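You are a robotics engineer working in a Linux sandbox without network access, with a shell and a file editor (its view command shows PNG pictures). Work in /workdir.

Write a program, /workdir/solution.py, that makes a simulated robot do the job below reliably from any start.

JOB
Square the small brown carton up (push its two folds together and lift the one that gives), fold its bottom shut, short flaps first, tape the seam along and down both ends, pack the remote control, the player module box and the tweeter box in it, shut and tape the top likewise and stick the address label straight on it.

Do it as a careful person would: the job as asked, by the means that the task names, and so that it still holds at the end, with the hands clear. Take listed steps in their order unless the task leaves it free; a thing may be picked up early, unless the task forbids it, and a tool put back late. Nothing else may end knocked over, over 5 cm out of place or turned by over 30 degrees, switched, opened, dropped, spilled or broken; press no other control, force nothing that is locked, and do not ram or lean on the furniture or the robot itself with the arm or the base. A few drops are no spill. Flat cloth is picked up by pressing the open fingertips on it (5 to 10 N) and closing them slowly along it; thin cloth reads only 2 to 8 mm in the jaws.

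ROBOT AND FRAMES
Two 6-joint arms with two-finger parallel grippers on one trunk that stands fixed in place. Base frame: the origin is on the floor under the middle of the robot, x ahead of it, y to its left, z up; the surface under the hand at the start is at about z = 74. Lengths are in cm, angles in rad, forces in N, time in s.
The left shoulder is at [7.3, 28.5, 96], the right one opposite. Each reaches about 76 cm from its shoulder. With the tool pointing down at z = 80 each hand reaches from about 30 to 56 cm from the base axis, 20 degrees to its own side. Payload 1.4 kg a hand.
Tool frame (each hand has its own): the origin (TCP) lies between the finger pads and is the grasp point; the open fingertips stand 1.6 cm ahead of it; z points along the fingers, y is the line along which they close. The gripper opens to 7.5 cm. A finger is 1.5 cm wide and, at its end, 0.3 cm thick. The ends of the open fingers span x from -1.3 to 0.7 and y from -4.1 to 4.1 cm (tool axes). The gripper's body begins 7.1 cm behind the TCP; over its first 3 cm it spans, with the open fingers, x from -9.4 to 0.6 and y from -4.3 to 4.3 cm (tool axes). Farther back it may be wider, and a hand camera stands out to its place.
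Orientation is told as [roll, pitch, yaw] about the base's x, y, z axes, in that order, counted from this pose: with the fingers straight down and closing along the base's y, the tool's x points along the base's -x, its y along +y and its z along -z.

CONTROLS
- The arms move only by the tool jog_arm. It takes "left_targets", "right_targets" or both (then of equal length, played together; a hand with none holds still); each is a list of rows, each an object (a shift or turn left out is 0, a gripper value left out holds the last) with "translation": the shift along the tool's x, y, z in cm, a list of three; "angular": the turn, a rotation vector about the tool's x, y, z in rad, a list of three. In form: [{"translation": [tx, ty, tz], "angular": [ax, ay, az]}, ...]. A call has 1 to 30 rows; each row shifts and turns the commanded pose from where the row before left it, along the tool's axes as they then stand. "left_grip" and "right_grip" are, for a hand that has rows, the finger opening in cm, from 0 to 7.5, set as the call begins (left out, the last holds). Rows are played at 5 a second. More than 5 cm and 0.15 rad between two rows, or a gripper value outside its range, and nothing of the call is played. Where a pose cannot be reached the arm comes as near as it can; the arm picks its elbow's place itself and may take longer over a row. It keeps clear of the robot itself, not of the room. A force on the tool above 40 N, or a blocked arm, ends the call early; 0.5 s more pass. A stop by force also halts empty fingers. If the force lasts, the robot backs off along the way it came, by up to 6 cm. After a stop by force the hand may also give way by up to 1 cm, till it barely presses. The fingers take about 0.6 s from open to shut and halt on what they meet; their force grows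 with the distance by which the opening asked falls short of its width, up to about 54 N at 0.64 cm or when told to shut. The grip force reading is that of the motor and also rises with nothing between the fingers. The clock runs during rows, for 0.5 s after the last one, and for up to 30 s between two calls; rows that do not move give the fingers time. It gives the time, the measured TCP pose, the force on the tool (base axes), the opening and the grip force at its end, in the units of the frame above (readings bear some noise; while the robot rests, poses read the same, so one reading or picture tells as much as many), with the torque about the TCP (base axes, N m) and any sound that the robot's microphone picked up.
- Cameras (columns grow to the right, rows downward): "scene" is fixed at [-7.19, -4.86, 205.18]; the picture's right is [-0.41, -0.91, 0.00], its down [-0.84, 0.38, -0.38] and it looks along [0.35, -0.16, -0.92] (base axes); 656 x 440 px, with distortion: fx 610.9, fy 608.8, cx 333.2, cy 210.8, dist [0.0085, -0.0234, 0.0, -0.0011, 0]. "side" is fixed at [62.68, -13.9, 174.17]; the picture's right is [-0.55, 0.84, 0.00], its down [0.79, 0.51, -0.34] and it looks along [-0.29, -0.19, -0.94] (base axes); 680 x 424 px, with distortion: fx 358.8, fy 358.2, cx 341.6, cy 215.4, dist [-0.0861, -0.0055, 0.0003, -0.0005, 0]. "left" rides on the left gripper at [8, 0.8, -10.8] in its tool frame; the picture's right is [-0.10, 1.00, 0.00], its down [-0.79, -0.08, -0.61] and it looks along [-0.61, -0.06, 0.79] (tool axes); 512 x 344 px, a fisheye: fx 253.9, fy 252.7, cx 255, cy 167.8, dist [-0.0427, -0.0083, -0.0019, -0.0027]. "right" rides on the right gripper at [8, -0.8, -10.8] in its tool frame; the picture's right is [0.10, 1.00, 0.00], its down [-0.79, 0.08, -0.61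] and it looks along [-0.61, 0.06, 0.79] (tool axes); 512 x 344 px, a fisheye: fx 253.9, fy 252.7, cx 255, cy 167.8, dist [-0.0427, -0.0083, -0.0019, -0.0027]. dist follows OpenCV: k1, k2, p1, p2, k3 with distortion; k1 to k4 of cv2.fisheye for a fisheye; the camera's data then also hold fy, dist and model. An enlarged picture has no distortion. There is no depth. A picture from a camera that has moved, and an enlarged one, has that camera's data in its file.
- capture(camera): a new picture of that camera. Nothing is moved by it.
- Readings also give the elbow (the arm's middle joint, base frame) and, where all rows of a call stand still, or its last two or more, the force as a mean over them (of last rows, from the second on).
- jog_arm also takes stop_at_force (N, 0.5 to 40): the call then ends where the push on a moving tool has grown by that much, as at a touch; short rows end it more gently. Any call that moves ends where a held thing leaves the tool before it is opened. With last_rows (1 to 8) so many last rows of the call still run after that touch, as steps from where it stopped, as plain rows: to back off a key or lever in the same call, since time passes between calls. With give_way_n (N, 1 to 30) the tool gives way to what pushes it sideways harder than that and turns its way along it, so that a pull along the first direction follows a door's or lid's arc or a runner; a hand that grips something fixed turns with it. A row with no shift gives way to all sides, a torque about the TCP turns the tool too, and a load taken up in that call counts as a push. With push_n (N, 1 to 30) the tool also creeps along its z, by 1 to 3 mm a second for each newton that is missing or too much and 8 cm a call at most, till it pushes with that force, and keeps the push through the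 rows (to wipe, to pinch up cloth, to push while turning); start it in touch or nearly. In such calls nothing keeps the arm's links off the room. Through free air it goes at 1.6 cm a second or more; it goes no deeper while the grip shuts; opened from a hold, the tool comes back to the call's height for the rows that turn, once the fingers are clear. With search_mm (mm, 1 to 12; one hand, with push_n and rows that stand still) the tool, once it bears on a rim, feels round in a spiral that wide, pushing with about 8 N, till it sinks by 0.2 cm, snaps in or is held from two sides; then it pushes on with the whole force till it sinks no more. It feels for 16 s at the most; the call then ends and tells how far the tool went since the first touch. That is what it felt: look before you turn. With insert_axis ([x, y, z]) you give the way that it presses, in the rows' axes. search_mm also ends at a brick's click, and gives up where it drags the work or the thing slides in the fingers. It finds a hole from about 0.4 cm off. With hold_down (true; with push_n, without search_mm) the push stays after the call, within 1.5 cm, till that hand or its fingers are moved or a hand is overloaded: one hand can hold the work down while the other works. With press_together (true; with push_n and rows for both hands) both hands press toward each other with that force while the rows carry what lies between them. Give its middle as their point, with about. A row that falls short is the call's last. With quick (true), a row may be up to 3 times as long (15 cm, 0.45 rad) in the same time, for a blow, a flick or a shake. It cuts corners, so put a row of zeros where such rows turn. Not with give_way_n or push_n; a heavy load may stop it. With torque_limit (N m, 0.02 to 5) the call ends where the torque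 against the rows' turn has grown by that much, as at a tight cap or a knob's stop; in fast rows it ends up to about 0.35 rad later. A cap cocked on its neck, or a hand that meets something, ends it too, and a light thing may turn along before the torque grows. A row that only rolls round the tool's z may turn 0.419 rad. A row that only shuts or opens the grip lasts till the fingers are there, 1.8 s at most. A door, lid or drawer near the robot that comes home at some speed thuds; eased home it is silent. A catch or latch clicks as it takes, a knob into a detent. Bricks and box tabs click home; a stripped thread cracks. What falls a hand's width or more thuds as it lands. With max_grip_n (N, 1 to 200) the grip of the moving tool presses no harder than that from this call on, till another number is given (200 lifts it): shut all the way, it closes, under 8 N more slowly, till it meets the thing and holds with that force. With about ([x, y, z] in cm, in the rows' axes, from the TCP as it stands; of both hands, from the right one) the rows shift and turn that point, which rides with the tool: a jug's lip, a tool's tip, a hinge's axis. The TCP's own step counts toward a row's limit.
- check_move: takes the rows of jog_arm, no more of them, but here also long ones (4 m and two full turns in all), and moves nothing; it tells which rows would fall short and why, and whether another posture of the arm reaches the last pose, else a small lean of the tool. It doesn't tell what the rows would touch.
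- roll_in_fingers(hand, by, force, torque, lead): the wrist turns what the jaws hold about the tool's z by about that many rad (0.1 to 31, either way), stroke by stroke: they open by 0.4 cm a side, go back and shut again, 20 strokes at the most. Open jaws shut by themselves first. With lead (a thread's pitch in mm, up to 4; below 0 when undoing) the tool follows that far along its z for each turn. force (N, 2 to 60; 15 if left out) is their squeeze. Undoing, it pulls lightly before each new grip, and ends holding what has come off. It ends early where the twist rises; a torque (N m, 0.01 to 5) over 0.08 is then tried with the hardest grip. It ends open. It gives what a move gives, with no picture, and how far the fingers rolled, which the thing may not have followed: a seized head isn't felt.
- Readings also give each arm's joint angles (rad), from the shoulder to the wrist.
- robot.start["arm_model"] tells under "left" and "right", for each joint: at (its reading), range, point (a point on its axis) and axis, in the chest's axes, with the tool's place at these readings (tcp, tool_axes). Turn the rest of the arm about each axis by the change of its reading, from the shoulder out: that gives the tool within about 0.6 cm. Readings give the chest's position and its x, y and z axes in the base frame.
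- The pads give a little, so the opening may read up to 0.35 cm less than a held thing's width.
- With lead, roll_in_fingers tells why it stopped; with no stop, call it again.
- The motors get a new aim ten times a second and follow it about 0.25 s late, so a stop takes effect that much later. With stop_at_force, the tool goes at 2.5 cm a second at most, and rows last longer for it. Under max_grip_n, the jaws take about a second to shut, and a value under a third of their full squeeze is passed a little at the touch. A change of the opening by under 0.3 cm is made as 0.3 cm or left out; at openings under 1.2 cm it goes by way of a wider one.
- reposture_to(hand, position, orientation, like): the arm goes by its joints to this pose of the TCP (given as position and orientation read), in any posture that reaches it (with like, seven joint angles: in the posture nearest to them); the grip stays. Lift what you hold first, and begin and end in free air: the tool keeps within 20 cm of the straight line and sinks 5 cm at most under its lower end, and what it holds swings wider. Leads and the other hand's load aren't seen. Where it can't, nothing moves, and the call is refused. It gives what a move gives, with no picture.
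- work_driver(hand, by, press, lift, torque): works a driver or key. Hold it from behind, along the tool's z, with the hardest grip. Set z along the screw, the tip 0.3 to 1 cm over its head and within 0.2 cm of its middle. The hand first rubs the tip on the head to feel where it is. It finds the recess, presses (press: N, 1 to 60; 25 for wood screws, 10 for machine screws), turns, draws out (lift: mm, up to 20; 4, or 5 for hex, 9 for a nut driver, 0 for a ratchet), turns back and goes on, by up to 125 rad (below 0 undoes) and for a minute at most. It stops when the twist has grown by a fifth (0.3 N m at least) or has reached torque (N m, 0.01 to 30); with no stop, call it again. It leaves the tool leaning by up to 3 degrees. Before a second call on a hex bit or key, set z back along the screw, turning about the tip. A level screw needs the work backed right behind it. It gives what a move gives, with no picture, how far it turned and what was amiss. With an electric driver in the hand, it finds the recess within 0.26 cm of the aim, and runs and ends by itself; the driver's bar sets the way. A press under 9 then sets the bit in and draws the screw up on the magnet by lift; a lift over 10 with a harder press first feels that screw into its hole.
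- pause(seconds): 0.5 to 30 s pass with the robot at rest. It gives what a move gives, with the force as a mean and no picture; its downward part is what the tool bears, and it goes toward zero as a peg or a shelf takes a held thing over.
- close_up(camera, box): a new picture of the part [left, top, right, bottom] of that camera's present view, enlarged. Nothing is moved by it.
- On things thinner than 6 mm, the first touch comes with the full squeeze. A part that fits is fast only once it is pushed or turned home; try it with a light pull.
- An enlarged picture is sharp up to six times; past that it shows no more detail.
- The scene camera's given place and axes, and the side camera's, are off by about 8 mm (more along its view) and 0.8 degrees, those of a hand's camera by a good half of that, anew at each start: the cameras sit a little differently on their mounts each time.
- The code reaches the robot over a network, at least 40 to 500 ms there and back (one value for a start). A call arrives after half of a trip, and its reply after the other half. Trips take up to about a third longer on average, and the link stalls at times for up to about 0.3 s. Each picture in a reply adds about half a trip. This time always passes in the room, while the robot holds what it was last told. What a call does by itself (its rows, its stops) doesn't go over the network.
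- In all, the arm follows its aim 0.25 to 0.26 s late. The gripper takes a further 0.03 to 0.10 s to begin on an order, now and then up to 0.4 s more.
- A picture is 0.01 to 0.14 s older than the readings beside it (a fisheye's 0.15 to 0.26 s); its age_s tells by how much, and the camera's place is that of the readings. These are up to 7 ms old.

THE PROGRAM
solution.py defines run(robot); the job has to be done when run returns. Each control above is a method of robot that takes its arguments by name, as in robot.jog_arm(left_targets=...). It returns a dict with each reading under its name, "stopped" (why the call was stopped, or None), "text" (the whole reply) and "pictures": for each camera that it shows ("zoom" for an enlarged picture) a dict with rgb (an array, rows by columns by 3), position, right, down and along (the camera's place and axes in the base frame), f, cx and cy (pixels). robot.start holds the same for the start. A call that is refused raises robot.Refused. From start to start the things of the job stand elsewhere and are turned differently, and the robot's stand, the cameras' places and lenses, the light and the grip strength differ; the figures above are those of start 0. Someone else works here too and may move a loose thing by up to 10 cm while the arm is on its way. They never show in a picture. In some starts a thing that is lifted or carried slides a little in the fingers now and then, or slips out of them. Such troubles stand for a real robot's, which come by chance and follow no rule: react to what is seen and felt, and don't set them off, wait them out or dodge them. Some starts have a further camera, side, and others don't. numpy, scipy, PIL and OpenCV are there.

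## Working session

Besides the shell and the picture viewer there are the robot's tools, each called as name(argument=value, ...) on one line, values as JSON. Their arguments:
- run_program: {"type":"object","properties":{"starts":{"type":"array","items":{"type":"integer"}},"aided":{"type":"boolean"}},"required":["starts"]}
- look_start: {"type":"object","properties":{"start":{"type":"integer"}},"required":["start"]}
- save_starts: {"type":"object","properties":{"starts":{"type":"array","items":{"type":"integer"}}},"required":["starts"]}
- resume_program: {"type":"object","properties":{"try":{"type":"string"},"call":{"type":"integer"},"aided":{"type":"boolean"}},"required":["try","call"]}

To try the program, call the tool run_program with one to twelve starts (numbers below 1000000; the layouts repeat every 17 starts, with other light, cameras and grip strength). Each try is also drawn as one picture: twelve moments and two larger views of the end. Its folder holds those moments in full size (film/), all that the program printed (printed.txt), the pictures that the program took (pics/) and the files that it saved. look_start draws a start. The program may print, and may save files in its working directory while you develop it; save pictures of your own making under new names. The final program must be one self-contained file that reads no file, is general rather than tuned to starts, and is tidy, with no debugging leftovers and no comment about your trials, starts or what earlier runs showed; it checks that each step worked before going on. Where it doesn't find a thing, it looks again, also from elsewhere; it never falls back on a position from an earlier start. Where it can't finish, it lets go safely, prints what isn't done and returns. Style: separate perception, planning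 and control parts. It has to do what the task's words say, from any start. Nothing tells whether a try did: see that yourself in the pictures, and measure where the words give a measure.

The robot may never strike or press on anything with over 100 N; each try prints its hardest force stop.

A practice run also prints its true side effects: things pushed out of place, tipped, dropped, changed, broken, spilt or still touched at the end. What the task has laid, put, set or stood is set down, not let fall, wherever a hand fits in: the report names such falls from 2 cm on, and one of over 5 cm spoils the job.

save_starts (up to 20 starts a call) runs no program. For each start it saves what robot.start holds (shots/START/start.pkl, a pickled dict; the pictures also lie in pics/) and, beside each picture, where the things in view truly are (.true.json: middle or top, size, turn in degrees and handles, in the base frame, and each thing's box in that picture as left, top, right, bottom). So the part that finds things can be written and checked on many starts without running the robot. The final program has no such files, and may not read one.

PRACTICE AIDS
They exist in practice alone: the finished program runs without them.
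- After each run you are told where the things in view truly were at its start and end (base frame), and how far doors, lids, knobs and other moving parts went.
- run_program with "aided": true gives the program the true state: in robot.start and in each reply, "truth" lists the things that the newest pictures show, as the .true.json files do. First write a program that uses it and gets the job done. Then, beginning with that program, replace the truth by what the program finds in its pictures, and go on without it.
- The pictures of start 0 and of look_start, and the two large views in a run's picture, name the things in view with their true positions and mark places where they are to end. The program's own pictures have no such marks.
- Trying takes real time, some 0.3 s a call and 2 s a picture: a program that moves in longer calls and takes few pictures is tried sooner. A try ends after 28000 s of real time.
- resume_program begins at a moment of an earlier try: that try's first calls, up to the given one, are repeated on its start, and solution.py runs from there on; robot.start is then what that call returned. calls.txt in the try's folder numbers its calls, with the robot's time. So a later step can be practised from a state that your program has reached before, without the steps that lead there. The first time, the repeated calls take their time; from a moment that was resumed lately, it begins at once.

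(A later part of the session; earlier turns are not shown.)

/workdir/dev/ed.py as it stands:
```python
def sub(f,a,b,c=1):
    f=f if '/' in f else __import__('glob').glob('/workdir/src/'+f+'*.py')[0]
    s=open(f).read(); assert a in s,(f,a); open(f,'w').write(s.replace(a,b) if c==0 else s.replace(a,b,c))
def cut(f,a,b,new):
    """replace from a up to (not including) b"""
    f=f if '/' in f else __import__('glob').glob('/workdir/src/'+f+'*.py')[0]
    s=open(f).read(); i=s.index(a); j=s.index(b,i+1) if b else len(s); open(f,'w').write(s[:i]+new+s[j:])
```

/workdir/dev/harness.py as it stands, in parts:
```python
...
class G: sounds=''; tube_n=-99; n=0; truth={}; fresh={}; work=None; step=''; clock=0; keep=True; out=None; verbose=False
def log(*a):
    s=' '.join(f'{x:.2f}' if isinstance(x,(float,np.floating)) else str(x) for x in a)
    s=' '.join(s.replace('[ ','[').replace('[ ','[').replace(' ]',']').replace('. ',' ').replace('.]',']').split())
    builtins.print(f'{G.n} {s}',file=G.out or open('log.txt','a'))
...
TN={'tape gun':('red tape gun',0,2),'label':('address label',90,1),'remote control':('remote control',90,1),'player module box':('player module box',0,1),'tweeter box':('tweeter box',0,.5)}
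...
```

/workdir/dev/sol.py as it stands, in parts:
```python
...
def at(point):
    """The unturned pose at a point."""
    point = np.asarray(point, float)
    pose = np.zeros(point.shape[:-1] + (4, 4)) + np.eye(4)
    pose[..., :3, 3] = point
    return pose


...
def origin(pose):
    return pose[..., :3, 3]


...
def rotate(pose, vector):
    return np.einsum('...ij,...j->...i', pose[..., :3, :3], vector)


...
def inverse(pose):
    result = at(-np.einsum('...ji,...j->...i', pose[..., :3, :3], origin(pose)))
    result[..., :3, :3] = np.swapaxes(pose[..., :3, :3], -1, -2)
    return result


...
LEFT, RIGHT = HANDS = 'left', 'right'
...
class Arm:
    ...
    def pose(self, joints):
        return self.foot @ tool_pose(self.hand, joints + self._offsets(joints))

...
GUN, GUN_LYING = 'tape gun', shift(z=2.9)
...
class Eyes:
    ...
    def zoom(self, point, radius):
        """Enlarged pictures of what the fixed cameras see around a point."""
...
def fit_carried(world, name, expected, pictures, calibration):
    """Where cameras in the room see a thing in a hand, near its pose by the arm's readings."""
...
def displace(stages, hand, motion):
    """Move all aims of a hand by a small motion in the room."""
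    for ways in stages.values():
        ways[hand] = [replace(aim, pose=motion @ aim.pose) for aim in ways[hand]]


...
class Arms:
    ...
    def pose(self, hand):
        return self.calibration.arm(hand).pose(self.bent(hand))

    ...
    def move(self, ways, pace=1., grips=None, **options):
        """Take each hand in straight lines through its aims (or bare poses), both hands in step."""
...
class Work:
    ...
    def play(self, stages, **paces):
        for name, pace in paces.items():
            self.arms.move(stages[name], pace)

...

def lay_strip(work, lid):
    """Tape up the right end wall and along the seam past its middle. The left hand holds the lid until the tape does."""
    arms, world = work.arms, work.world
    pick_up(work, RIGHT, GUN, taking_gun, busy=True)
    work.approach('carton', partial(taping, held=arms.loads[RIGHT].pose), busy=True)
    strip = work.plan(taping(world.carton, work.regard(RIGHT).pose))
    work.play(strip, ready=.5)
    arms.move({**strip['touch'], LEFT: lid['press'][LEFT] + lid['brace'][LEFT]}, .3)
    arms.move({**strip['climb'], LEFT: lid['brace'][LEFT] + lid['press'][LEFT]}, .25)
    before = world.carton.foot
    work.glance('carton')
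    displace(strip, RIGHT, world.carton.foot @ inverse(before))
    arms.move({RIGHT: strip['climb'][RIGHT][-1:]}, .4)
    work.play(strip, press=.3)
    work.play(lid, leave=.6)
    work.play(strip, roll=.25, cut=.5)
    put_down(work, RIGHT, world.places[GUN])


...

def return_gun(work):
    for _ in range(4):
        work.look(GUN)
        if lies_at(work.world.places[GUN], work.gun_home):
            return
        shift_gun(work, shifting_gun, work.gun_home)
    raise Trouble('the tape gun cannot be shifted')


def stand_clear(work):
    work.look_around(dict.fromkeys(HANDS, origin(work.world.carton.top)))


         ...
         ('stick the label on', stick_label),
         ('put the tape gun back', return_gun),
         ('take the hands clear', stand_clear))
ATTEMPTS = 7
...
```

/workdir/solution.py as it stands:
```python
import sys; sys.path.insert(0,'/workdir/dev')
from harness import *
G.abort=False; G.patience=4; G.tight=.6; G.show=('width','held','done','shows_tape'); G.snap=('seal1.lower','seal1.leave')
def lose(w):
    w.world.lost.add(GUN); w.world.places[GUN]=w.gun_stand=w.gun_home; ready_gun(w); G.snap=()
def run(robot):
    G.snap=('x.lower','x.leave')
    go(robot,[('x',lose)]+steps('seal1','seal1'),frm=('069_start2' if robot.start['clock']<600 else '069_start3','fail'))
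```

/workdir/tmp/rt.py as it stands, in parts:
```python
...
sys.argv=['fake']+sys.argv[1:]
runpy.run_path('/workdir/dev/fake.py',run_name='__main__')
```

```bash
cd /workdir && cat src/c4_eyes.py && grep -n "def taping" -A62 src/d2_plans.py && grep -n "def displace" -A8 src/*.py && cat dev/fake.py
```

```text
# =============================================================================
# Perception: taking pictures, and what is known of the room
# =============================================================================

GAZE = unit(vec(-.41, 0, .91))


class Eyes:
    def __init__(self, robot, arms, calibration):
        self.robot, self.arms, self.calibration = robot, arms, calibration
        self.first = {camera: self._picture(camera, data) for camera, data in robot.start['pictures'].items()}
        self.fixed = [camera for camera in self.first if camera not in HANDS]

    def take(self, *cameras):
        time.sleep(.25)
        return [self._picture(camera, self.robot.capture(camera=camera)['pictures'][camera]) for camera in cameras]

    def zoom(self, point, radius):
        """Enlarged pictures of what the fixed cameras see around a point."""
        pictures = []
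        for camera in self.fixed:
            whole = self.first[camera]
            half = radius * whole.focal / norm(point - origin(whole.pose))
            box = np.clip(whole.project(point) + [-half, half], 0, whole.valid.shape[::-1]).astype(int)
            if np.min(box[1] - box[0]) >= 20:
                pictures.append(self._picture(camera, self.robot.close_up(camera=camera, box=box.ravel().tolist())['pictures']['zoom']))
        return pictures

    def watch(self, point, radius):
        """Pictures of a point from the hands' cameras that face it, and from the fixed ones."""
        facing = [hand for hand in HANDS if unit(apply(inverse(self.arms.pose(hand)), point) - Calibration.LENS) @ GAZE > .55]
        return self.take(*facing) + self.zoom(point, radius)

    def _picture(self, camera, data):
        return Picture(camera, data, self.arms, self.calibration)


class World:
    """Where the things were last seen, which of them are in a hand, and which have been lost sight of."""

    def __init__(self):
        self.table = self.depth = self.carton = None
        self.places, self.held, self.lost, self.clutter = {}, set(), set(), Boxes()

    def place(self, name):
        return self.carton.foot if name == 'carton' else self.places[name]

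    def goods(self):
        """The goods that lie on the table."""
        return [name for name in GOODS if name in self.places and name not in self.held | self.lost]

    def walls(self):
        return Boxes(self.table @ at([[-10, 0, 50], [0, self.depth + 10, 50]]), [[20, 400, 200], [400, 20, 200]])

    def inset(self, points):
        """How far points are from the table's edges, negative beyond them."""
        along, deep, _ = np.moveaxis(apply(inverse(self.table), points), -1, 0)
        return np.minimum(along, np.minimum(deep, self.depth - deep))

    def obstacles(self, *without):
        boxes = self.walls() + self.clutter
        if self.carton and 'carton' not in without:
            boxes += self.carton.boxes()
        for name, place in self.places.items():
            if name not in {*without, *self.held, *self.lost - {GUN}}:
                boxes += bulk(name, place)
        return boxes
342:def taping(carton, held=inverse(GUN_LYING @ gun_grip(GUN_TILT))):
343-    """The roller runs up the right end wall, over the edge and along the seam past its middle. Lifting it cuts the tape."""
344-    upright, trailing = grid(span(1.4, 1.9, .1), span(.9, 1.9, .2))
345-    grip = inverse(held @ GUN_LYING)
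346-    wall, roller = LENGTH / 2 + CARD + ROLLER_RADIUS, apply(inverse(grip), ROLLER)
347-
348-    def gun(along, height, force=vec(), share=0.):
349-        pose = carton.top @ shift(along, 0, height) @ turn(Y, upright + share * (trailing - upright)) @ turn(X, QUARTER)
350-        return pushing(pose @ at(-ROLLER) @ grip, rotate(carton.foot, force), roller)
351-
352-    down = vec(-1.5, 0, -11)
353-    return {RIGHT: Ways(HANDLE_WIDTH, -3 * abs(upright - 1.5) - abs(trailing - 1.3), carton.boxes(),
354-                        borne=(apply(inverse(grip), GUN_BALANCE), GUN_WEIGHT * Z),
355-                        ready=[gun(wall + 3, -6)], touch=[gun(wall, -6), gun(wall, -6, -6.5 * X)],
356-                        climb=[gun(wall, -1.5, vec(-6.5, 0, 1)), gun(wall - .3, -1, -2 * X), gun(wall - .3, 1, vec(-1.5, 0, 2)),
357-                               gun(10, 2.3, Z), gun(8.8, 2.3)],
358-                        press=[gun(8.8, ROLLER_RADIUS, vec(-.5, 0, -11)), gun(4, ROLLER_RADIUS, down)],
359-                        roll=[gun(-4, ROLLER_RADIUS, down, 1)],
360-                        cut=[gun(-4, ROLLER_RADIUS, -X, 1), gun(-4.5, 11, share=1)])}
361-
362-
363-# =============================================================================
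364-# Planning: what the hands do to the other things
365-# =============================================================================
366-
367-def taking_gun(place):
368-    """The right hand lifts the gun by its handle."""
369-    tilt = GUN_TILT + span(-.1, .1, .1)
370-    grips = place @ GUN_LYING @ gun_grip(tilt)
371-    return {RIGHT: Ways(5, -5 * abs(tilt - GUN_TILT), ready=[raised(grips, 7)], lower=[grips], lift=[raised(grips, 8)])}
372-
373-
374-def laying(hand, load, place):
375-    """The hand sets its load down, just as it holds it."""
376-    pose = place[None] @ inverse(load.pose)
377-    return {hand: Ways(5, 0, ready=[raised(pose, 6)], leave=[raised(pose, 6)],
378-                       set_down=[raised(pose, 1), pushing(pose, -load.weight * Z, apply(load.pose, load.balance))])}
379-
380-
381-def shifting_gun(place, goal):
382-    """The right hand slides and turns the gun on the table by the knob on its hub."""
383-    yaw, tilt = grid(span(-3, 3, .4), [0, .15, .3])
384-    feet = blend(place, goal, span(0, 1, .2))
385-    poses = [foot @ GUN_LYING @ touch(HUB, Z, posture(yaw, tilt)) for foot in feet]
386-    swept = passing(bulk(GUN, place).rim_points() * [1, 1, 0] + TABLE_Z * Z, place, feet[1:])
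387-    return {RIGHT: Ways(5, -3 * tilt, swept=swept, ready=[raised(poses[0], 6)], lower=[poses[0], pushing(poses[0], -3 * Z)],
388-                        slide=poses, leave=[raised(poses[-1], 5)])}
389-
390-
391-def righted(place, goal):
392-    """Where the fallen gun comes to rest, on a level pose, after it has been tipped once."""
393-    return goal @ RESTS[GUN][ROLLER_UP if rest_of(GUN, place) == HUB_DOWN else HUB_UP]
394-
395-
396-def righting(place, goal):
397-    """The right hand drags the fallen gun, and tips it so far that it topples into the goal's way of resting.
398-
399-    It grips what is uppermost, the roll or the side plate, or else the handle.
400-    """
401-    rest, shares, (first, last) = rest_of(GUN, place), span(.2, 1, .2), (footing(GUN, pose) for pose in (place, goal))
402-    tipped = blend(inverse(first) @ place @ GUN_LYING, inverse(last) @ goal @ GUN_LYING, shares * (.87 if rest == HUB_DOWN else .6))
403-    balls = place_balls(tipped, GUN_BALLS)
404-    guns = [place @ GUN_LYING, *blend(first, last, shares) @ raised(tipped, .6 - (balls[..., 2] - balls[..., 3]).min(-1))]
src/d1_planning.py:61:def displace(stages, hand, motion):
src/d1_planning.py-62-    """Move all aims of a hand by a small motion in the room."""
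src/d1_planning.py-63-    for ways in stages.values():
src/d1_planning.py-64-        ways[hand] = [replace(aim, pose=motion @ aim.pose) for aim in ways[hand]]
src/d1_planning.py-65-
src/d1_planning.py-66-
src/d1_planning.py-67-def leeway(gaps):
src/d1_planning.py-68-    """The room that a gap amounts to where the robot keeps clear of itself by its own reckoning."""
src/d1_planning.py-69-    return 3 * (gaps - .6)
"""kinematic dry run"""
import sys,os,runpy; sys.path.insert(0,'/workdir/dev')
from harness import *
class Fake:
    class Refused(Exception): pass
    def __init__(s,n):
        s.start=pickle.load(open(f'/workdir/shots/{n}/start.pkl','rb')); s.start['truth']=list(pickle.load(open('/workdir/tmp/M.pkl','rb'))[n%17].values())
        s.r={k:v for k,v in s.start.items() if k!='pictures'}; s.r['stopped']=None; s.r['text']=''
        s.T={h:read_pose(s.r,h) for h in HANDS}
    def jog_arm(s,**k):
        for h in s.T:
            rows=k.get(h+'_targets',[]); assert len(rows)<=30
            for r in rows:
                assert np.linalg.norm(r['translation'])<=5 and np.linalg.norm(r['angular'])<=.15,r
                s.T[h]=s.T[h]@twist(np.r_[r['translation'],r['angular']])
            if h+'_grip' in k: assert rows and 0<=k[h+'_grip']<=7.5; s.r[h+'_grip_width']=k[h+'_grip']; s.r[h+'_grip_force']=12
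            a=G.work.arms; q0=q=solve_joints(h,s.T[h])[0]-a.lags[h]; w=a.aims[h].wrench+a._weight(h,a.aims[h].pose)
            q=q0-deflection(h,a.calibration.arm(h).solve(a.aims[h].pose)[0],w)
            P=shift(z=1.*(w[2]<-15))@tool_pose(h,q)
            s.r[h+'_position']=list(origin(P)); s.r[h+'_orientation']=list(Rotation.from_matrix((P@inverse(posture()))[:3,:3]).as_euler('xyz'))
        s.r['clock']+=.8+.2*max(len(k.get(h+'_targets',[])) for h in HANDS)
        return dict(s.r)
    def capture(s,camera): s.r['clock']+=.45; return {'pictures':{camera:s.start['pictures'][camera]},'stopped':None}
    def close_up(s,camera,box): s.r['clock']+=.45; return {'pictures':{'zoom':s.start['pictures'][camera]},'stopped':None}
if __name__=='__main__':
    os.makedirs('/workdir/tmp/dry',exist_ok=True); os.chdir('/workdir/tmp/dry'); os.system('rm -f *.pkl')
    G.keep=False; G.out=sys.stdout; G.dry=True; time.sleep=lambda s:None
    W=pickle.load(open('/workdir/tmp/worlds.pkl','rb'))
    import harness
    def _survey(w): w.world.__dict__.update(W[G.start%17].__dict__); w.gun_home=w.gun_stand=w.world.places[GUN]; G.troubles=0
    harness.survey=sol.survey=_survey; Work.glance=lambda s,n,*a:s.world.lost.discard(n) or True; sol.fit_held=lambda n,held,*a:held
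    def _judge(s): o=s.outcomes or [s.world.carton]; s.world.carton=replace(o[0],shear=1.55) if o[0].shear>1.4 else o[0]; s.outcomes=[]; return []
    sol.read_flaps=lambda w,p:w.carton; sol.recognise=lambda *a:True; sol.shows_packed=lambda *a:True; sol.fit_label=lambda w,e,*a:e; _ls=sol.lay_strip
    def ls(*a): _ls(*a); G.taped=G.step
    sol.lay_strip=ls; G.taped=''; sol.shows_tape=lambda *a:G.taped==G.step
    Work.judge=_judge; harness.report=lambda *a:0; Eyes.watch=lambda *a:[]; Eyes.take=lambda *a:[]
    _grip=Arms.grip; _ap=Work.approach
    def ap(s,name,*a,**k): G.name=name; return _ap(s,name,*a,**k)
    def grip(s,o,force=200):
        _grip(s,{h:v or (GOODS[G.name][0][1] if G.name in GOODS else 2.2 if G.name=='tape gun' else .2) for h,v in o.items()},force)
    Arms.grip=grip; Work.approach=ap
    g=runpy.run_path('/workdir/solution.py')
    for n in sys.argv[1:]: print('--',n); G.n=0; G.start=int(n); g['run'](Fake(int(n)))
```

```bash
cd /workdir && cat dev/harness.py && cat dev/dry.sh dev/ed.py
```

```text
"""dev wrapper: logging, truth, checkpoints"""
import sys,pickle,time,os,traceback,builtins; sys.dont_write_bytecode=True
import sol; from sol import *
np.set_printoptions(precision=1,suppress=True,linewidth=250)
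D=np.radians; DEG=np.degrees
class G: sounds=''; tube_n=-99; n=0; truth={}; fresh={}; work=None; step=''; clock=0; keep=True; out=None; verbose=False
def log(*a):
    s=' '.join(f'{x:.2f}' if isinstance(x,(float,np.floating)) else str(x) for x in a)
    s=' '.join(s.replace('[ ','[').replace('[ ','[').replace(' ]',']').replace('. ',' ').replace('.]',']').split())
    builtins.print(f'{G.n} {s}',file=G.out or open('log.txt','a'))
def walls():
    F=G.fresh
    if 'C right wall' in F and 'C left wall' in F: G.truth.update(F); G.tube_n=G.n
class Proxy:
    def __init__(s,robot): s.r=robot; s.start=robot.start; s.Refused=robot.Refused; s.note(robot.start)
    def __getstate__(s): return {'r':None}
    def note(s,r):
        G.clock=r.get('clock',G.clock)
        if r.get('truth'): G.fresh={t['name'].replace('small brown carton','C').strip():t for t in r.get('truth',[])}; G.truth.update({k:t for k,t in G.fresh.items() if k not in('C right wall','C left wall')}); walls()
    def call(s,name,k):
        G.n+=1; r=getattr(s.r,name)(**k); s.note(r)
        extra=[l.split('(the readings')[0].replace('the arm would meet','meets').replace('stopped in row','stop') for l in r.get('text','').splitlines() if l.strip() and not l.startswith(('clock','left_','right_','chest','left joints','right joints','truth','truly','head pan','stops so far'))]
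        extra=[l for l in extra if 'stops so far' not in l]
        if len(extra)==1 and extra[0].startswith('heard') and set(extra[0][7:].split(', '))<={'rip','snap'}: G.sounds+=''.join(w[0] for w in extra[0][7:].split(', '))+'.'; extra=[]
        if extra and name not in('capture','close_up'): log('TEXT',' / '.join(extra).replace(' hand out of reach, approached as far as the arm can','').replace('; the commanded pose is now the measured one','')[:130])
        if name=='jog_arm':
            a=G.work.arms; pickle.dump((G.n,G.step,dict(a.commands),dict(a.aims),{k:v for k,v in r.items() if k not in('pictures','text','truth')},list(a.loads),[h for h in HANDS if h+'_targets' in k]),open('hist.pkl','ab')); pickle.dump((G.n,G.fresh),open('truth.pkl','ab'))
        return r
    def jog_arm(s,**k): return s.call('jog_arm',k)
    def capture(s,**k): return s.call('capture',k)
    def close_up(s,**k): return s.call('close_up',k)
    def check_move(s,**k): return s.call('check_move',k)
_pic=Eyes._picture
def _picture(self,camera,data):
    p=_pic(self,camera,data); p.n=G.n
    if G.keep:
        d=dict(data); d['rgb']=cv2.imencode('.png',data['rgb'])[1]
        pickle.dump(dict(n=G.n,step=G.step,camera=camera,data=d,readings={k:v for k,v in self.arms.readings.items() if k not in('pictures','text','truth')},loads=dict(p.loads),bent=p.joints,truth=dict(G.truth),fresh=list(G.fresh)),open('obs.pkl','ab'))
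    return p
Eyes._picture=_picture
TN={'tape gun':('red tape gun',0,2),'label':('address label',90,1),'remote control':('remote control',90,1),'player module box':('player module box',0,1),'tweeter box':('tweeter box',0,.5)}
def angles():
    nm=lambda k:''.join('K' if w=='back' else w[0].upper() if i==0 else w[0] for i,w in enumerate(k.split()[1:3]))
    return ' '.join(f"{nm(k)}{t['now']:.0f}" for k,t in sorted(G.fresh.items()) if 'now' in t and k.startswith('C ') and abs(t['now'])>2.5 and abs(t['now']-90)>1.5 and 'back wall' not in k and 'left wall' not in k and not('wall' in k and abs(t['now']-91)<2))
def tube(T=None):
    T=T or G.truth; c=lambda k:np.array(T['C '+k]['centre'])
    u=unit(c('right wall')-c('left wall')); w=-unit(np.array(T['C right wall']['axis'])); n=unit(np.cross(u,w)); P=at((c('right wall')+c('left wall'))/2); P[:3,:3]=np.column_stack([np.cross(w,n),w,n]); return P
def safe(default):
    def deco(f):
        def g(*a,**k):
            try: return f(*a,**k)
            except Exception as e: log('DEVERR',f.__name__,repr(e)[:60]); return default
        return g
    return deco
@safe(np.zeros(3))
def off(world,name,place=None):
    P=world.place(name) if place is None else place
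    if name=='carton' and G.n-G.tube_n<4: T=tube(); c,a,per=origin(T),heading(T),1
    elif name in TN and TN[name][0] in G.truth: t=G.truth[TN[name][0]]; c,a,per=np.array(t['centre']),D(t['yaw']+TN[name][1]),TN[name][2]
    else: return np.zeros(3)
    return np.r_[(origin(P)-c)[:2],DEG(wrap(heading(P)-a,per*np.pi))]
_rec=sol.recognise; _fc=sol.find_carton
def _recognise(world,name,pictures,cal,within=0):
    old=world.places.get(name); lost=name in world.lost; ok=_rec(world,name,pictures,cal,within)
    if name!='carton':
        e=off(world,name) if ok else None; moved=ok and old is not None and distance(old,world.places[name])[0]>2.5; rev=sys._getframe(2).f_code.co_name=='review'
        if (not ok and within and not rev) or (ok and (norm(e[:2])>(1.5 if rev else .8) or abs(e[2])>(12 if rev else 5) or G.verbose or moved or lost)): log('see',name[:5],'r'*rev+'L'*lost+'*'*(within>99)+(f' moved{distance(old,world.places[name])[0]:.0f}' if moved else '')+(f' rest{rest_of(name,world.places[name])}' if ok and lost else ''),e)
    return ok
def _find_carton(world,states,pictures,cal,anywhere=False):
    c,e=_fc(world,states,pictures,cal,anywhere); o=off(world,'carton',c.foot)
    if G.keep: pickle.dump((G.n,G.step,[getattr(p,'n',0) for p in pictures],states[0],anywhere,world,cal,c,e.support,o),open('fits.pkl','ab'))
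    if G.judging is not None: G.judging.append(round(float(e.support),2))
    elif e.support<.43 or norm(o[:2])>.7 or abs(o[2])>2.5 or G.verbose: log('fit','*'*bool(anywhere),''.join(p.camera[:2] for p in pictures),e.support,o,f'sh{DEG(c.shear):.0f}',*([DEG(c.flaps[:4]).round()] if max(c.flaps[:4])>.1 else []))
    return c,e
sol.recognise=_recognise; sol.find_carton=_find_carton
@safe(None)
def report(name,hands=HANDS):
    a=G.work.arms; R=attitude(G.work.world.carton.foot)
    if G.tube_n==G.n: T=tube(); s=[origin(T)-TABLE_Z*Z,f'y{DEG(heading(T)):.0f} r{DEG(np.arctan2(-T[2,1],T[2,2])):.0f}']
    else: s=[]
    log(name,*s,angles(),*[x for h in hands for x in (h[0],rotate(inverse(R),apply(a.pose(h),TIP)-apply(a.aims[h].pose,TIP)))])
class Stage(dict): pass
_chosen=sol.chosen; _move=Arms.move
def chosen_(ways,numbers):
    out={}
    for name,st in _chosen(ways,numbers).items():
        out[name]=st
        for aims in st.values():
            for a in aims: a.name=name
    return out
def displace_(stages,hand,motion):
    if norm(origin(motion@stages['ready'][hand][0].pose)-origin(stages['ready'][hand][0].pose))>.9: log('displace',origin(motion@stages['ready'][hand][0].pose)-origin(stages['ready'][hand][0].pose),DEG(heading(motion)))
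    for name,ways in stages.items():
        ways[hand]=[replace(a,pose=motion@a.pose) for a in ways[hand]]
        for a in ways[hand]: a.name=name
sol.displace=displace_
def move_(self,ways,*a,**k):
    name=getattr(next(iter(ways.values()))[-1],'name','') if 'grips' not in k else 'grip'
    n=max(map(len,ways.values()))
    if G.pushing: name='push%.1f'%norm(list(ways.values())[-1][-1].wrench[:3])
    if n>1 and G.step+'.'+name in G.split:
        for i in range(n-1): _move(self,{h:w[min(i,len(w)-1):][:1] for h,w in ways.items()},*a,**k); report(' .',ways)
        ways={h:w[-1:] for h,w in ways.items()}
    try: return _move(self,ways,*a,**k)
    finally:
        if name and (name in G.show or 'all' in G.show or G.step in G.show): report(name,ways)
        if getattr(G,'abort',0) and not getattr(G,'dry',0) and G.tube_n==G.n and G.step.startswith('seal') and name in('press','fold','roll','climb','ease','finish'):
            o=off(G.work.world,'carton')
            if norm(o[:2])>5 or abs(o[2])>20: raise RuntimeError('dev abort')
        if name and (name in G.snap or G.step+'.'+name in G.snap): G.work.watch('carton')
sol.chosen=chosen_; Arms.move=move_; G.show=G.snap=G.split=()
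_push=Arms.push
def push_(self,ways,force):
    G.pushing=True
    try: return _push(self,ways,force)
    finally: G.pushing=False
Arms.push=push_; G.pushing=False
def mark(name):
    w=G.work; r=w.arms.readings; w.arms.readings={k:v for k,v in r.items() if k!='pictures'}
    pickle.dump((G.n,w,G.truth),open(f'state_{name}.pkl','wb')); log(f'== {name} t={G.clock:.0f} cpu={time.process_time():.0f}')
def begin(robot,frm=None):
    p=Proxy(robot)
    if frm:
        G.n,w,t=pickle.load(open(f'/workdir/runs/{frm[0]}/state_{frm[1]}.pkl','rb')); G.truth={**t,**G.truth}; w.arms.robot=w.eyes.robot=p
        w.calibration.__dict__.setdefault('surveyed',w.calibration.errors); w.__dict__.setdefault('gun_home',w.world.places[GUN]); w.__dict__.setdefault('outcomes',[]); w.world.__dict__.setdefault('lost',set()); w.__dict__.setdefault('gun_stand',w.world.places[GUN]); w.__dict__.setdefault('immovable',set()); w.__dict__.setdefault('bed',None if w.spot is None else w.spot@shift(y=3))
        if getattr(G,'dry',0): robot.T=dict(w.arms.commands); robot.r.update(w.arms.readings); robot.r.pop('truth',0); robot.r['text']=''
    else: w=Work(p)
    G.work=w; G.robot=p; return w
NAMES='survey room square up1 seal1 about1 seal2 up2 pack1 pack2 pack3 seal3 about2 seal4 label gun clear'.split()
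def steps(a='survey',b='clear'): return [(n,f) for n,(_,f) in list(zip(NAMES,sol.STEPS))[NAMES.index(a):NAMES.index(b)+1]]
def where(e): return ' '.join(f'{f.name}:{f.lineno}' for f in [f for f in traceback.extract_tb(e.__traceback__) if 'harness' not in f.filename][-6:])
def go(robot,steps,frm=None):
    try:
        w=begin(robot,frm)
        for name,f in steps:
            G.step=name; mark(name)
            if name=='survey': f=sol.survey
            def g(w):
                try: f(w)
                except Trouble as e:
                    log('TROUBLE',str(e)[:18 if 'stopped' in str(e) else 60],where(e).split(' play')[0]); G.troubles+=1
                    if G.troubles>G.patience: raise RuntimeError('dev patience')
                    raise
            if persist(w,g): raise RuntimeError('gave up')
            if not getattr(G,'dry',0) and name not in('survey','room','clear','gun') and (G.sounds or 'done' in G.show): report('done '+G.sounds,()); G.sounds=''
        mark('end')
    except Exception as e:
        log('FAIL',type(e).__name__,str(e)[:150],where(e))
        mark('fail')
G.troubles=0; G.patience=3
_fh=sol.fit_held
def _fit_held(name,held,p,cal):
    r=_fh(name,held,p,cal); d=r@inverse(held); t=G.fresh.get(TN[name][0])
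    e=origin(G.work.arms.pose(p.camera)@r@(GUN_LYING if name==GUN else shift(z=GOODS[name][0][2]/2)))-t['centre'] if t else np.zeros(3)
    if G.keep: pickle.dump((G.n,name,held,cal,r),open('held.pkl','ab'))
    if 'held' in G.show or norm(origin(d))>.7 or norm(rotation_vector(d))>.07 or norm(e)>.9: log('held',name[:4],origin(d)[::2],DEG(rotation_vector(d))[1].round(),e)
    return r
sol.fit_held=_fit_held
_shut0=Arms.shut
def shut_(self,force,*o):
    r=_shut0(self,force,*o)
    if 'width' in G.show: log('width',*[self.opening(h) for h in o],*[self.readings.get(h+'_grip_force') for h in o])
    return r
Arms.shut=shut_
G.judging=None; _judge=Work.judge
def judge_(self):
    G.judging=j=[]; k=len(self.outcomes) or 1
    try: return _judge(self)
    finally:
        G.judging=None; e=off(self.world,'carton')
        if j and (len(j)>1 or max(j)<.47 or norm(e[:2])>.7 or abs(e[2])>2.5 or 'judge' in G.show): log('judge',*j,e)
Work.judge=judge_
from data import true_carton
np.set_printoptions(precision=1,suppress=True,linewidth=250)
_rf=sol.read_flaps
def rf_(world,pictures):
    c=_rf(world,pictures)
    t=safe(c)(true_carton)(G.fresh,c.yaw) if G.n-G.tube_n<1 else c
    if 'flaps' in G.show or max(abs(np.minimum(c.flaps[:4],1.57)-np.minimum(t.flaps[:4],1.57)))>.25 or max(abs(np.subtract(c.flaps,world.carton.flaps)))>.25: log('flaps',DEG(c.flaps[:4]).round(),'true',DEG(t.flaps[:4]).round())
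    return c
sol.read_flaps=rf_
def spy(name):
    f=getattr(sol,name)
    def g(*a):
        r=f(*a); pickle.dump((G.n,name,[x for x in a[:-1]],[p.n for p in a[-1]],[p.pose for p in a[-1]],G.work.calibration,r),open('checks.pkl','ab'))
        if name in G.show: log(name,r)
        return r
    setattr(sol,name,g)
spy('shows_tape'); spy('shows_packed')
_bp=sol.best_place; _choose=sol.choose
def choose_(cal,ways,o,others=None):
    r=_choose(cal,ways,o,others); G.room=r[1]; return r
sol.choose=choose_; _goto=Work.go_to
def goto_(self,ways,numbers,busy=False):
    r=_choose(self.calibration,ways,self.world.obstacles(G.thing),self.arms.balls(OTHER[next(iter(ways))]) if busy else None)[1]
    if r<G.tight: log('tight',G.step,G.thing[:5],list(next(iter(ways.values())).stages)[-2],r,explain(self,ways,G.thing,busy))
    return _goto(self,ways,numbers,busy)
Work.go_to=goto_; G.tight=.4; _appr=Work.approach
def appr_(self,name,*a,**k): G.thing=name; return _appr(self,name,*a,**k)
Work.approach=appr_; _sid=sol.siding
def sid_(cal,w,name,*a):
    t=time.process_time(); h,g=_sid(cal,w,name,*a); log('siding',name[:4],h[0],origin(w.places[name])[:2].round(),origin(g)[:2].round(),'%.0fs'%(time.process_time()-t)); return h,g
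sol.siding=sid_
def auto(robot,last='clear'):
    """from the start, or from the checkpoint that matches robot.start"""
    import glob,re
    t=robot.start.get('clock',0)
    if t<1: return go(robot,steps('survey',last))
    for f in sorted(glob.glob('/workdir/runs/*/log.txt'))[::-1][:150]:
        for n,name,tt in re.findall(r'^(\d+) == (\w+) t=(\d+)',open(f).read(),re.M):
            if abs(t-int(tt))<2.5 and name in NAMES:
                run=f.split('/')[-2]; r=pickle.load(open(f'/workdir/runs/{run}/state_{name}.pkl','rb'))[1].arms.readings
                if all(norm(np.subtract(r[h+'_position'],robot.start[h+'_position']))<.5 for h in HANDS): return go(robot,steps(name,last),frm=(run,name))
    log('FAIL no checkpoint',t)
def explain(w,ways,thing,busy=True):
    o=w.world.obstacles(thing); others=w.arms.balls(OTHER[next(iter(ways))]) if busy and len(ways)==1 else None
    n,room=_choose(w.calibration,ways,o,others); out=[]
    for h,k in n.items():
        W=ways[h]; arm=w.calibration.arm(h); q,r=arm.solve(W.poses[k]); B=arm.balls(q,W.opening,W.load,(1+FLEX)*deflection(h,q,W.wrenches[k]))
        names=[s for s,a in W.stages.items() for _ in a]
        for what,g in (('reach',r[:,None]),('self',clearances(B,Boxes(),None,W.slack)),('obst',clearances(B,o,None,W.slack)),('avoid',clearances(B,Boxes(),None,W.slack,W.avoid)),('other',clearances(B,Boxes(),others,W.slack))):
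            if g.min()<room+.05: i,j=peak(-g); out.append(f'{h[0]}:{what}:{names[i]}{i}@{j}'+(f'/{ball_gaps(others,B[i,j:j+1]).argmin()}:{ball_gaps(others,B[i,j:j+1]).min():.1f}' if what=='other' else '')); break
    return ' '.join(out) or 'pair/swept'
#!/bin/bash
cd /workdir; python3 dev/build.py && python3 dev/fake.py ${@:-0} 2>&1 | egrep -v "^[0-9]+ (F |fit|see)" | tail -${N:-4} | cut -c1-200
def sub(f,a,b,c=1):
    f=f if '/' in f else __import__('glob').glob('/workdir/src/'+f+'*.py')[0]
    s=open(f).read(); assert a in s,(f,a); open(f,'w').write(s.replace(a,b) if c==0 else s.replace(a,b,c))
def cut(f,a,b,new):
    """replace from a up to (not including) b"""
    f=f if '/' in f else __import__('glob').glob('/workdir/src/'+f+'*.py')[0]
    s=open(f).read(); i=s.index(a); j=s.index(b,i+1) if b else len(s); open(f,'w').write(s[:i]+new+s[j:])
```

```bash
cd /workdir && python3 - <<'E'
import sys; sys.path.insert(0,'dev')
from ed import *
sub('g4','''def lay_strip(work, lid):''','''def line_up(work, strip):
    """Bring the roller in line with the seam, as far as the fixed cameras can tell."""
    arms, foot = work.arms, work.world.carton.foot
    work.play(strip, ready=.5)
    read = arms.pose(RIGHT) @ arms.loads[RIGHT].pose
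    seen = fit_carried(work.world, GUN, read, work.eyes.zoom(origin(read), 22), work.calibration)
    aside = rotate(inverse(foot), origin(seen) - origin(read))[1]
    if abs(aside) > .6:
        displace(strip, RIGHT, at(rotate(foot, (.6 * np.sign(aside) - aside) * Y)))
        work.play(strip, ready=.5)


def lay_strip(work, lid):''')
sub('g4','''.pose))
    work.play(strip, ready=.5)
    arms.move({**strip['touch']''','''.pose))
    line_up(work, strip)
    arms.move({**strip['touch']''')
cut('h_','def return_gun','def stand_clear','')
sub('h_',"""         ('put the tape gun back', return_gun),\n""",'')
sub('/workdir/dev/harness.py',"label gun clear'","label clear'")
sub('/workdir/dev/fake.py',"Eyes.watch=lambda *a:[];","Eyes.watch=Eyes.zoom=lambda *a:[]; sol.fit_carried=lambda w,n,e,*a:e;")
open('/workdir/dev/harness.py','a').write('''_fcar=sol.fit_carried
def fcar_(world,name,exp,pictures,cal):
    r=_fcar(world,name,exp,pictures,cal); t=G.fresh.get(TN[name][0]); I=inverse(world.carton.foot)
    a=rotate(I,origin(r)-origin(exp))[1]; b=rotate(I,t['centre']-origin(exp@GUN_LYING))[1] if t else 0
    if max(abs(a),abs(b))>.6: log('lineup',a,'true',b)
    return r
sol.fit_carried=fcar_
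''')
E
grep -n "gun_home\|GUN_HOME" src/*.py; cp tmp/sol_auto.py solution.py; cat solution.py; N=6 dev/dry.sh 5
```

```text
src/f_work.py:13:        self.spot = self.bed = self.gun_home = self.gun_stand = self.label_hold = None
src/g1_survey.py:35:    work.gun_home = work.gun_stand = world.places[GUN]
src/g4_tape.py:110:            work.gun_stand = gun_stand(work.calibration, world, zone, work.gun_home)
import sys; sys.path.insert(0,'/workdir/dev')
from harness import *
G.abort=False; G.patience=6; G.tight=.3
def run(robot): auto(robot)
251 == seal3 t=624 cpu=77
319 == about2 t=782 cpu=81
332 == seal4 t=827 cpu=83
359 == label t=918 cpu=86
378 == clear t=965 cpu=87
379 == end t=967 cpu=87
```

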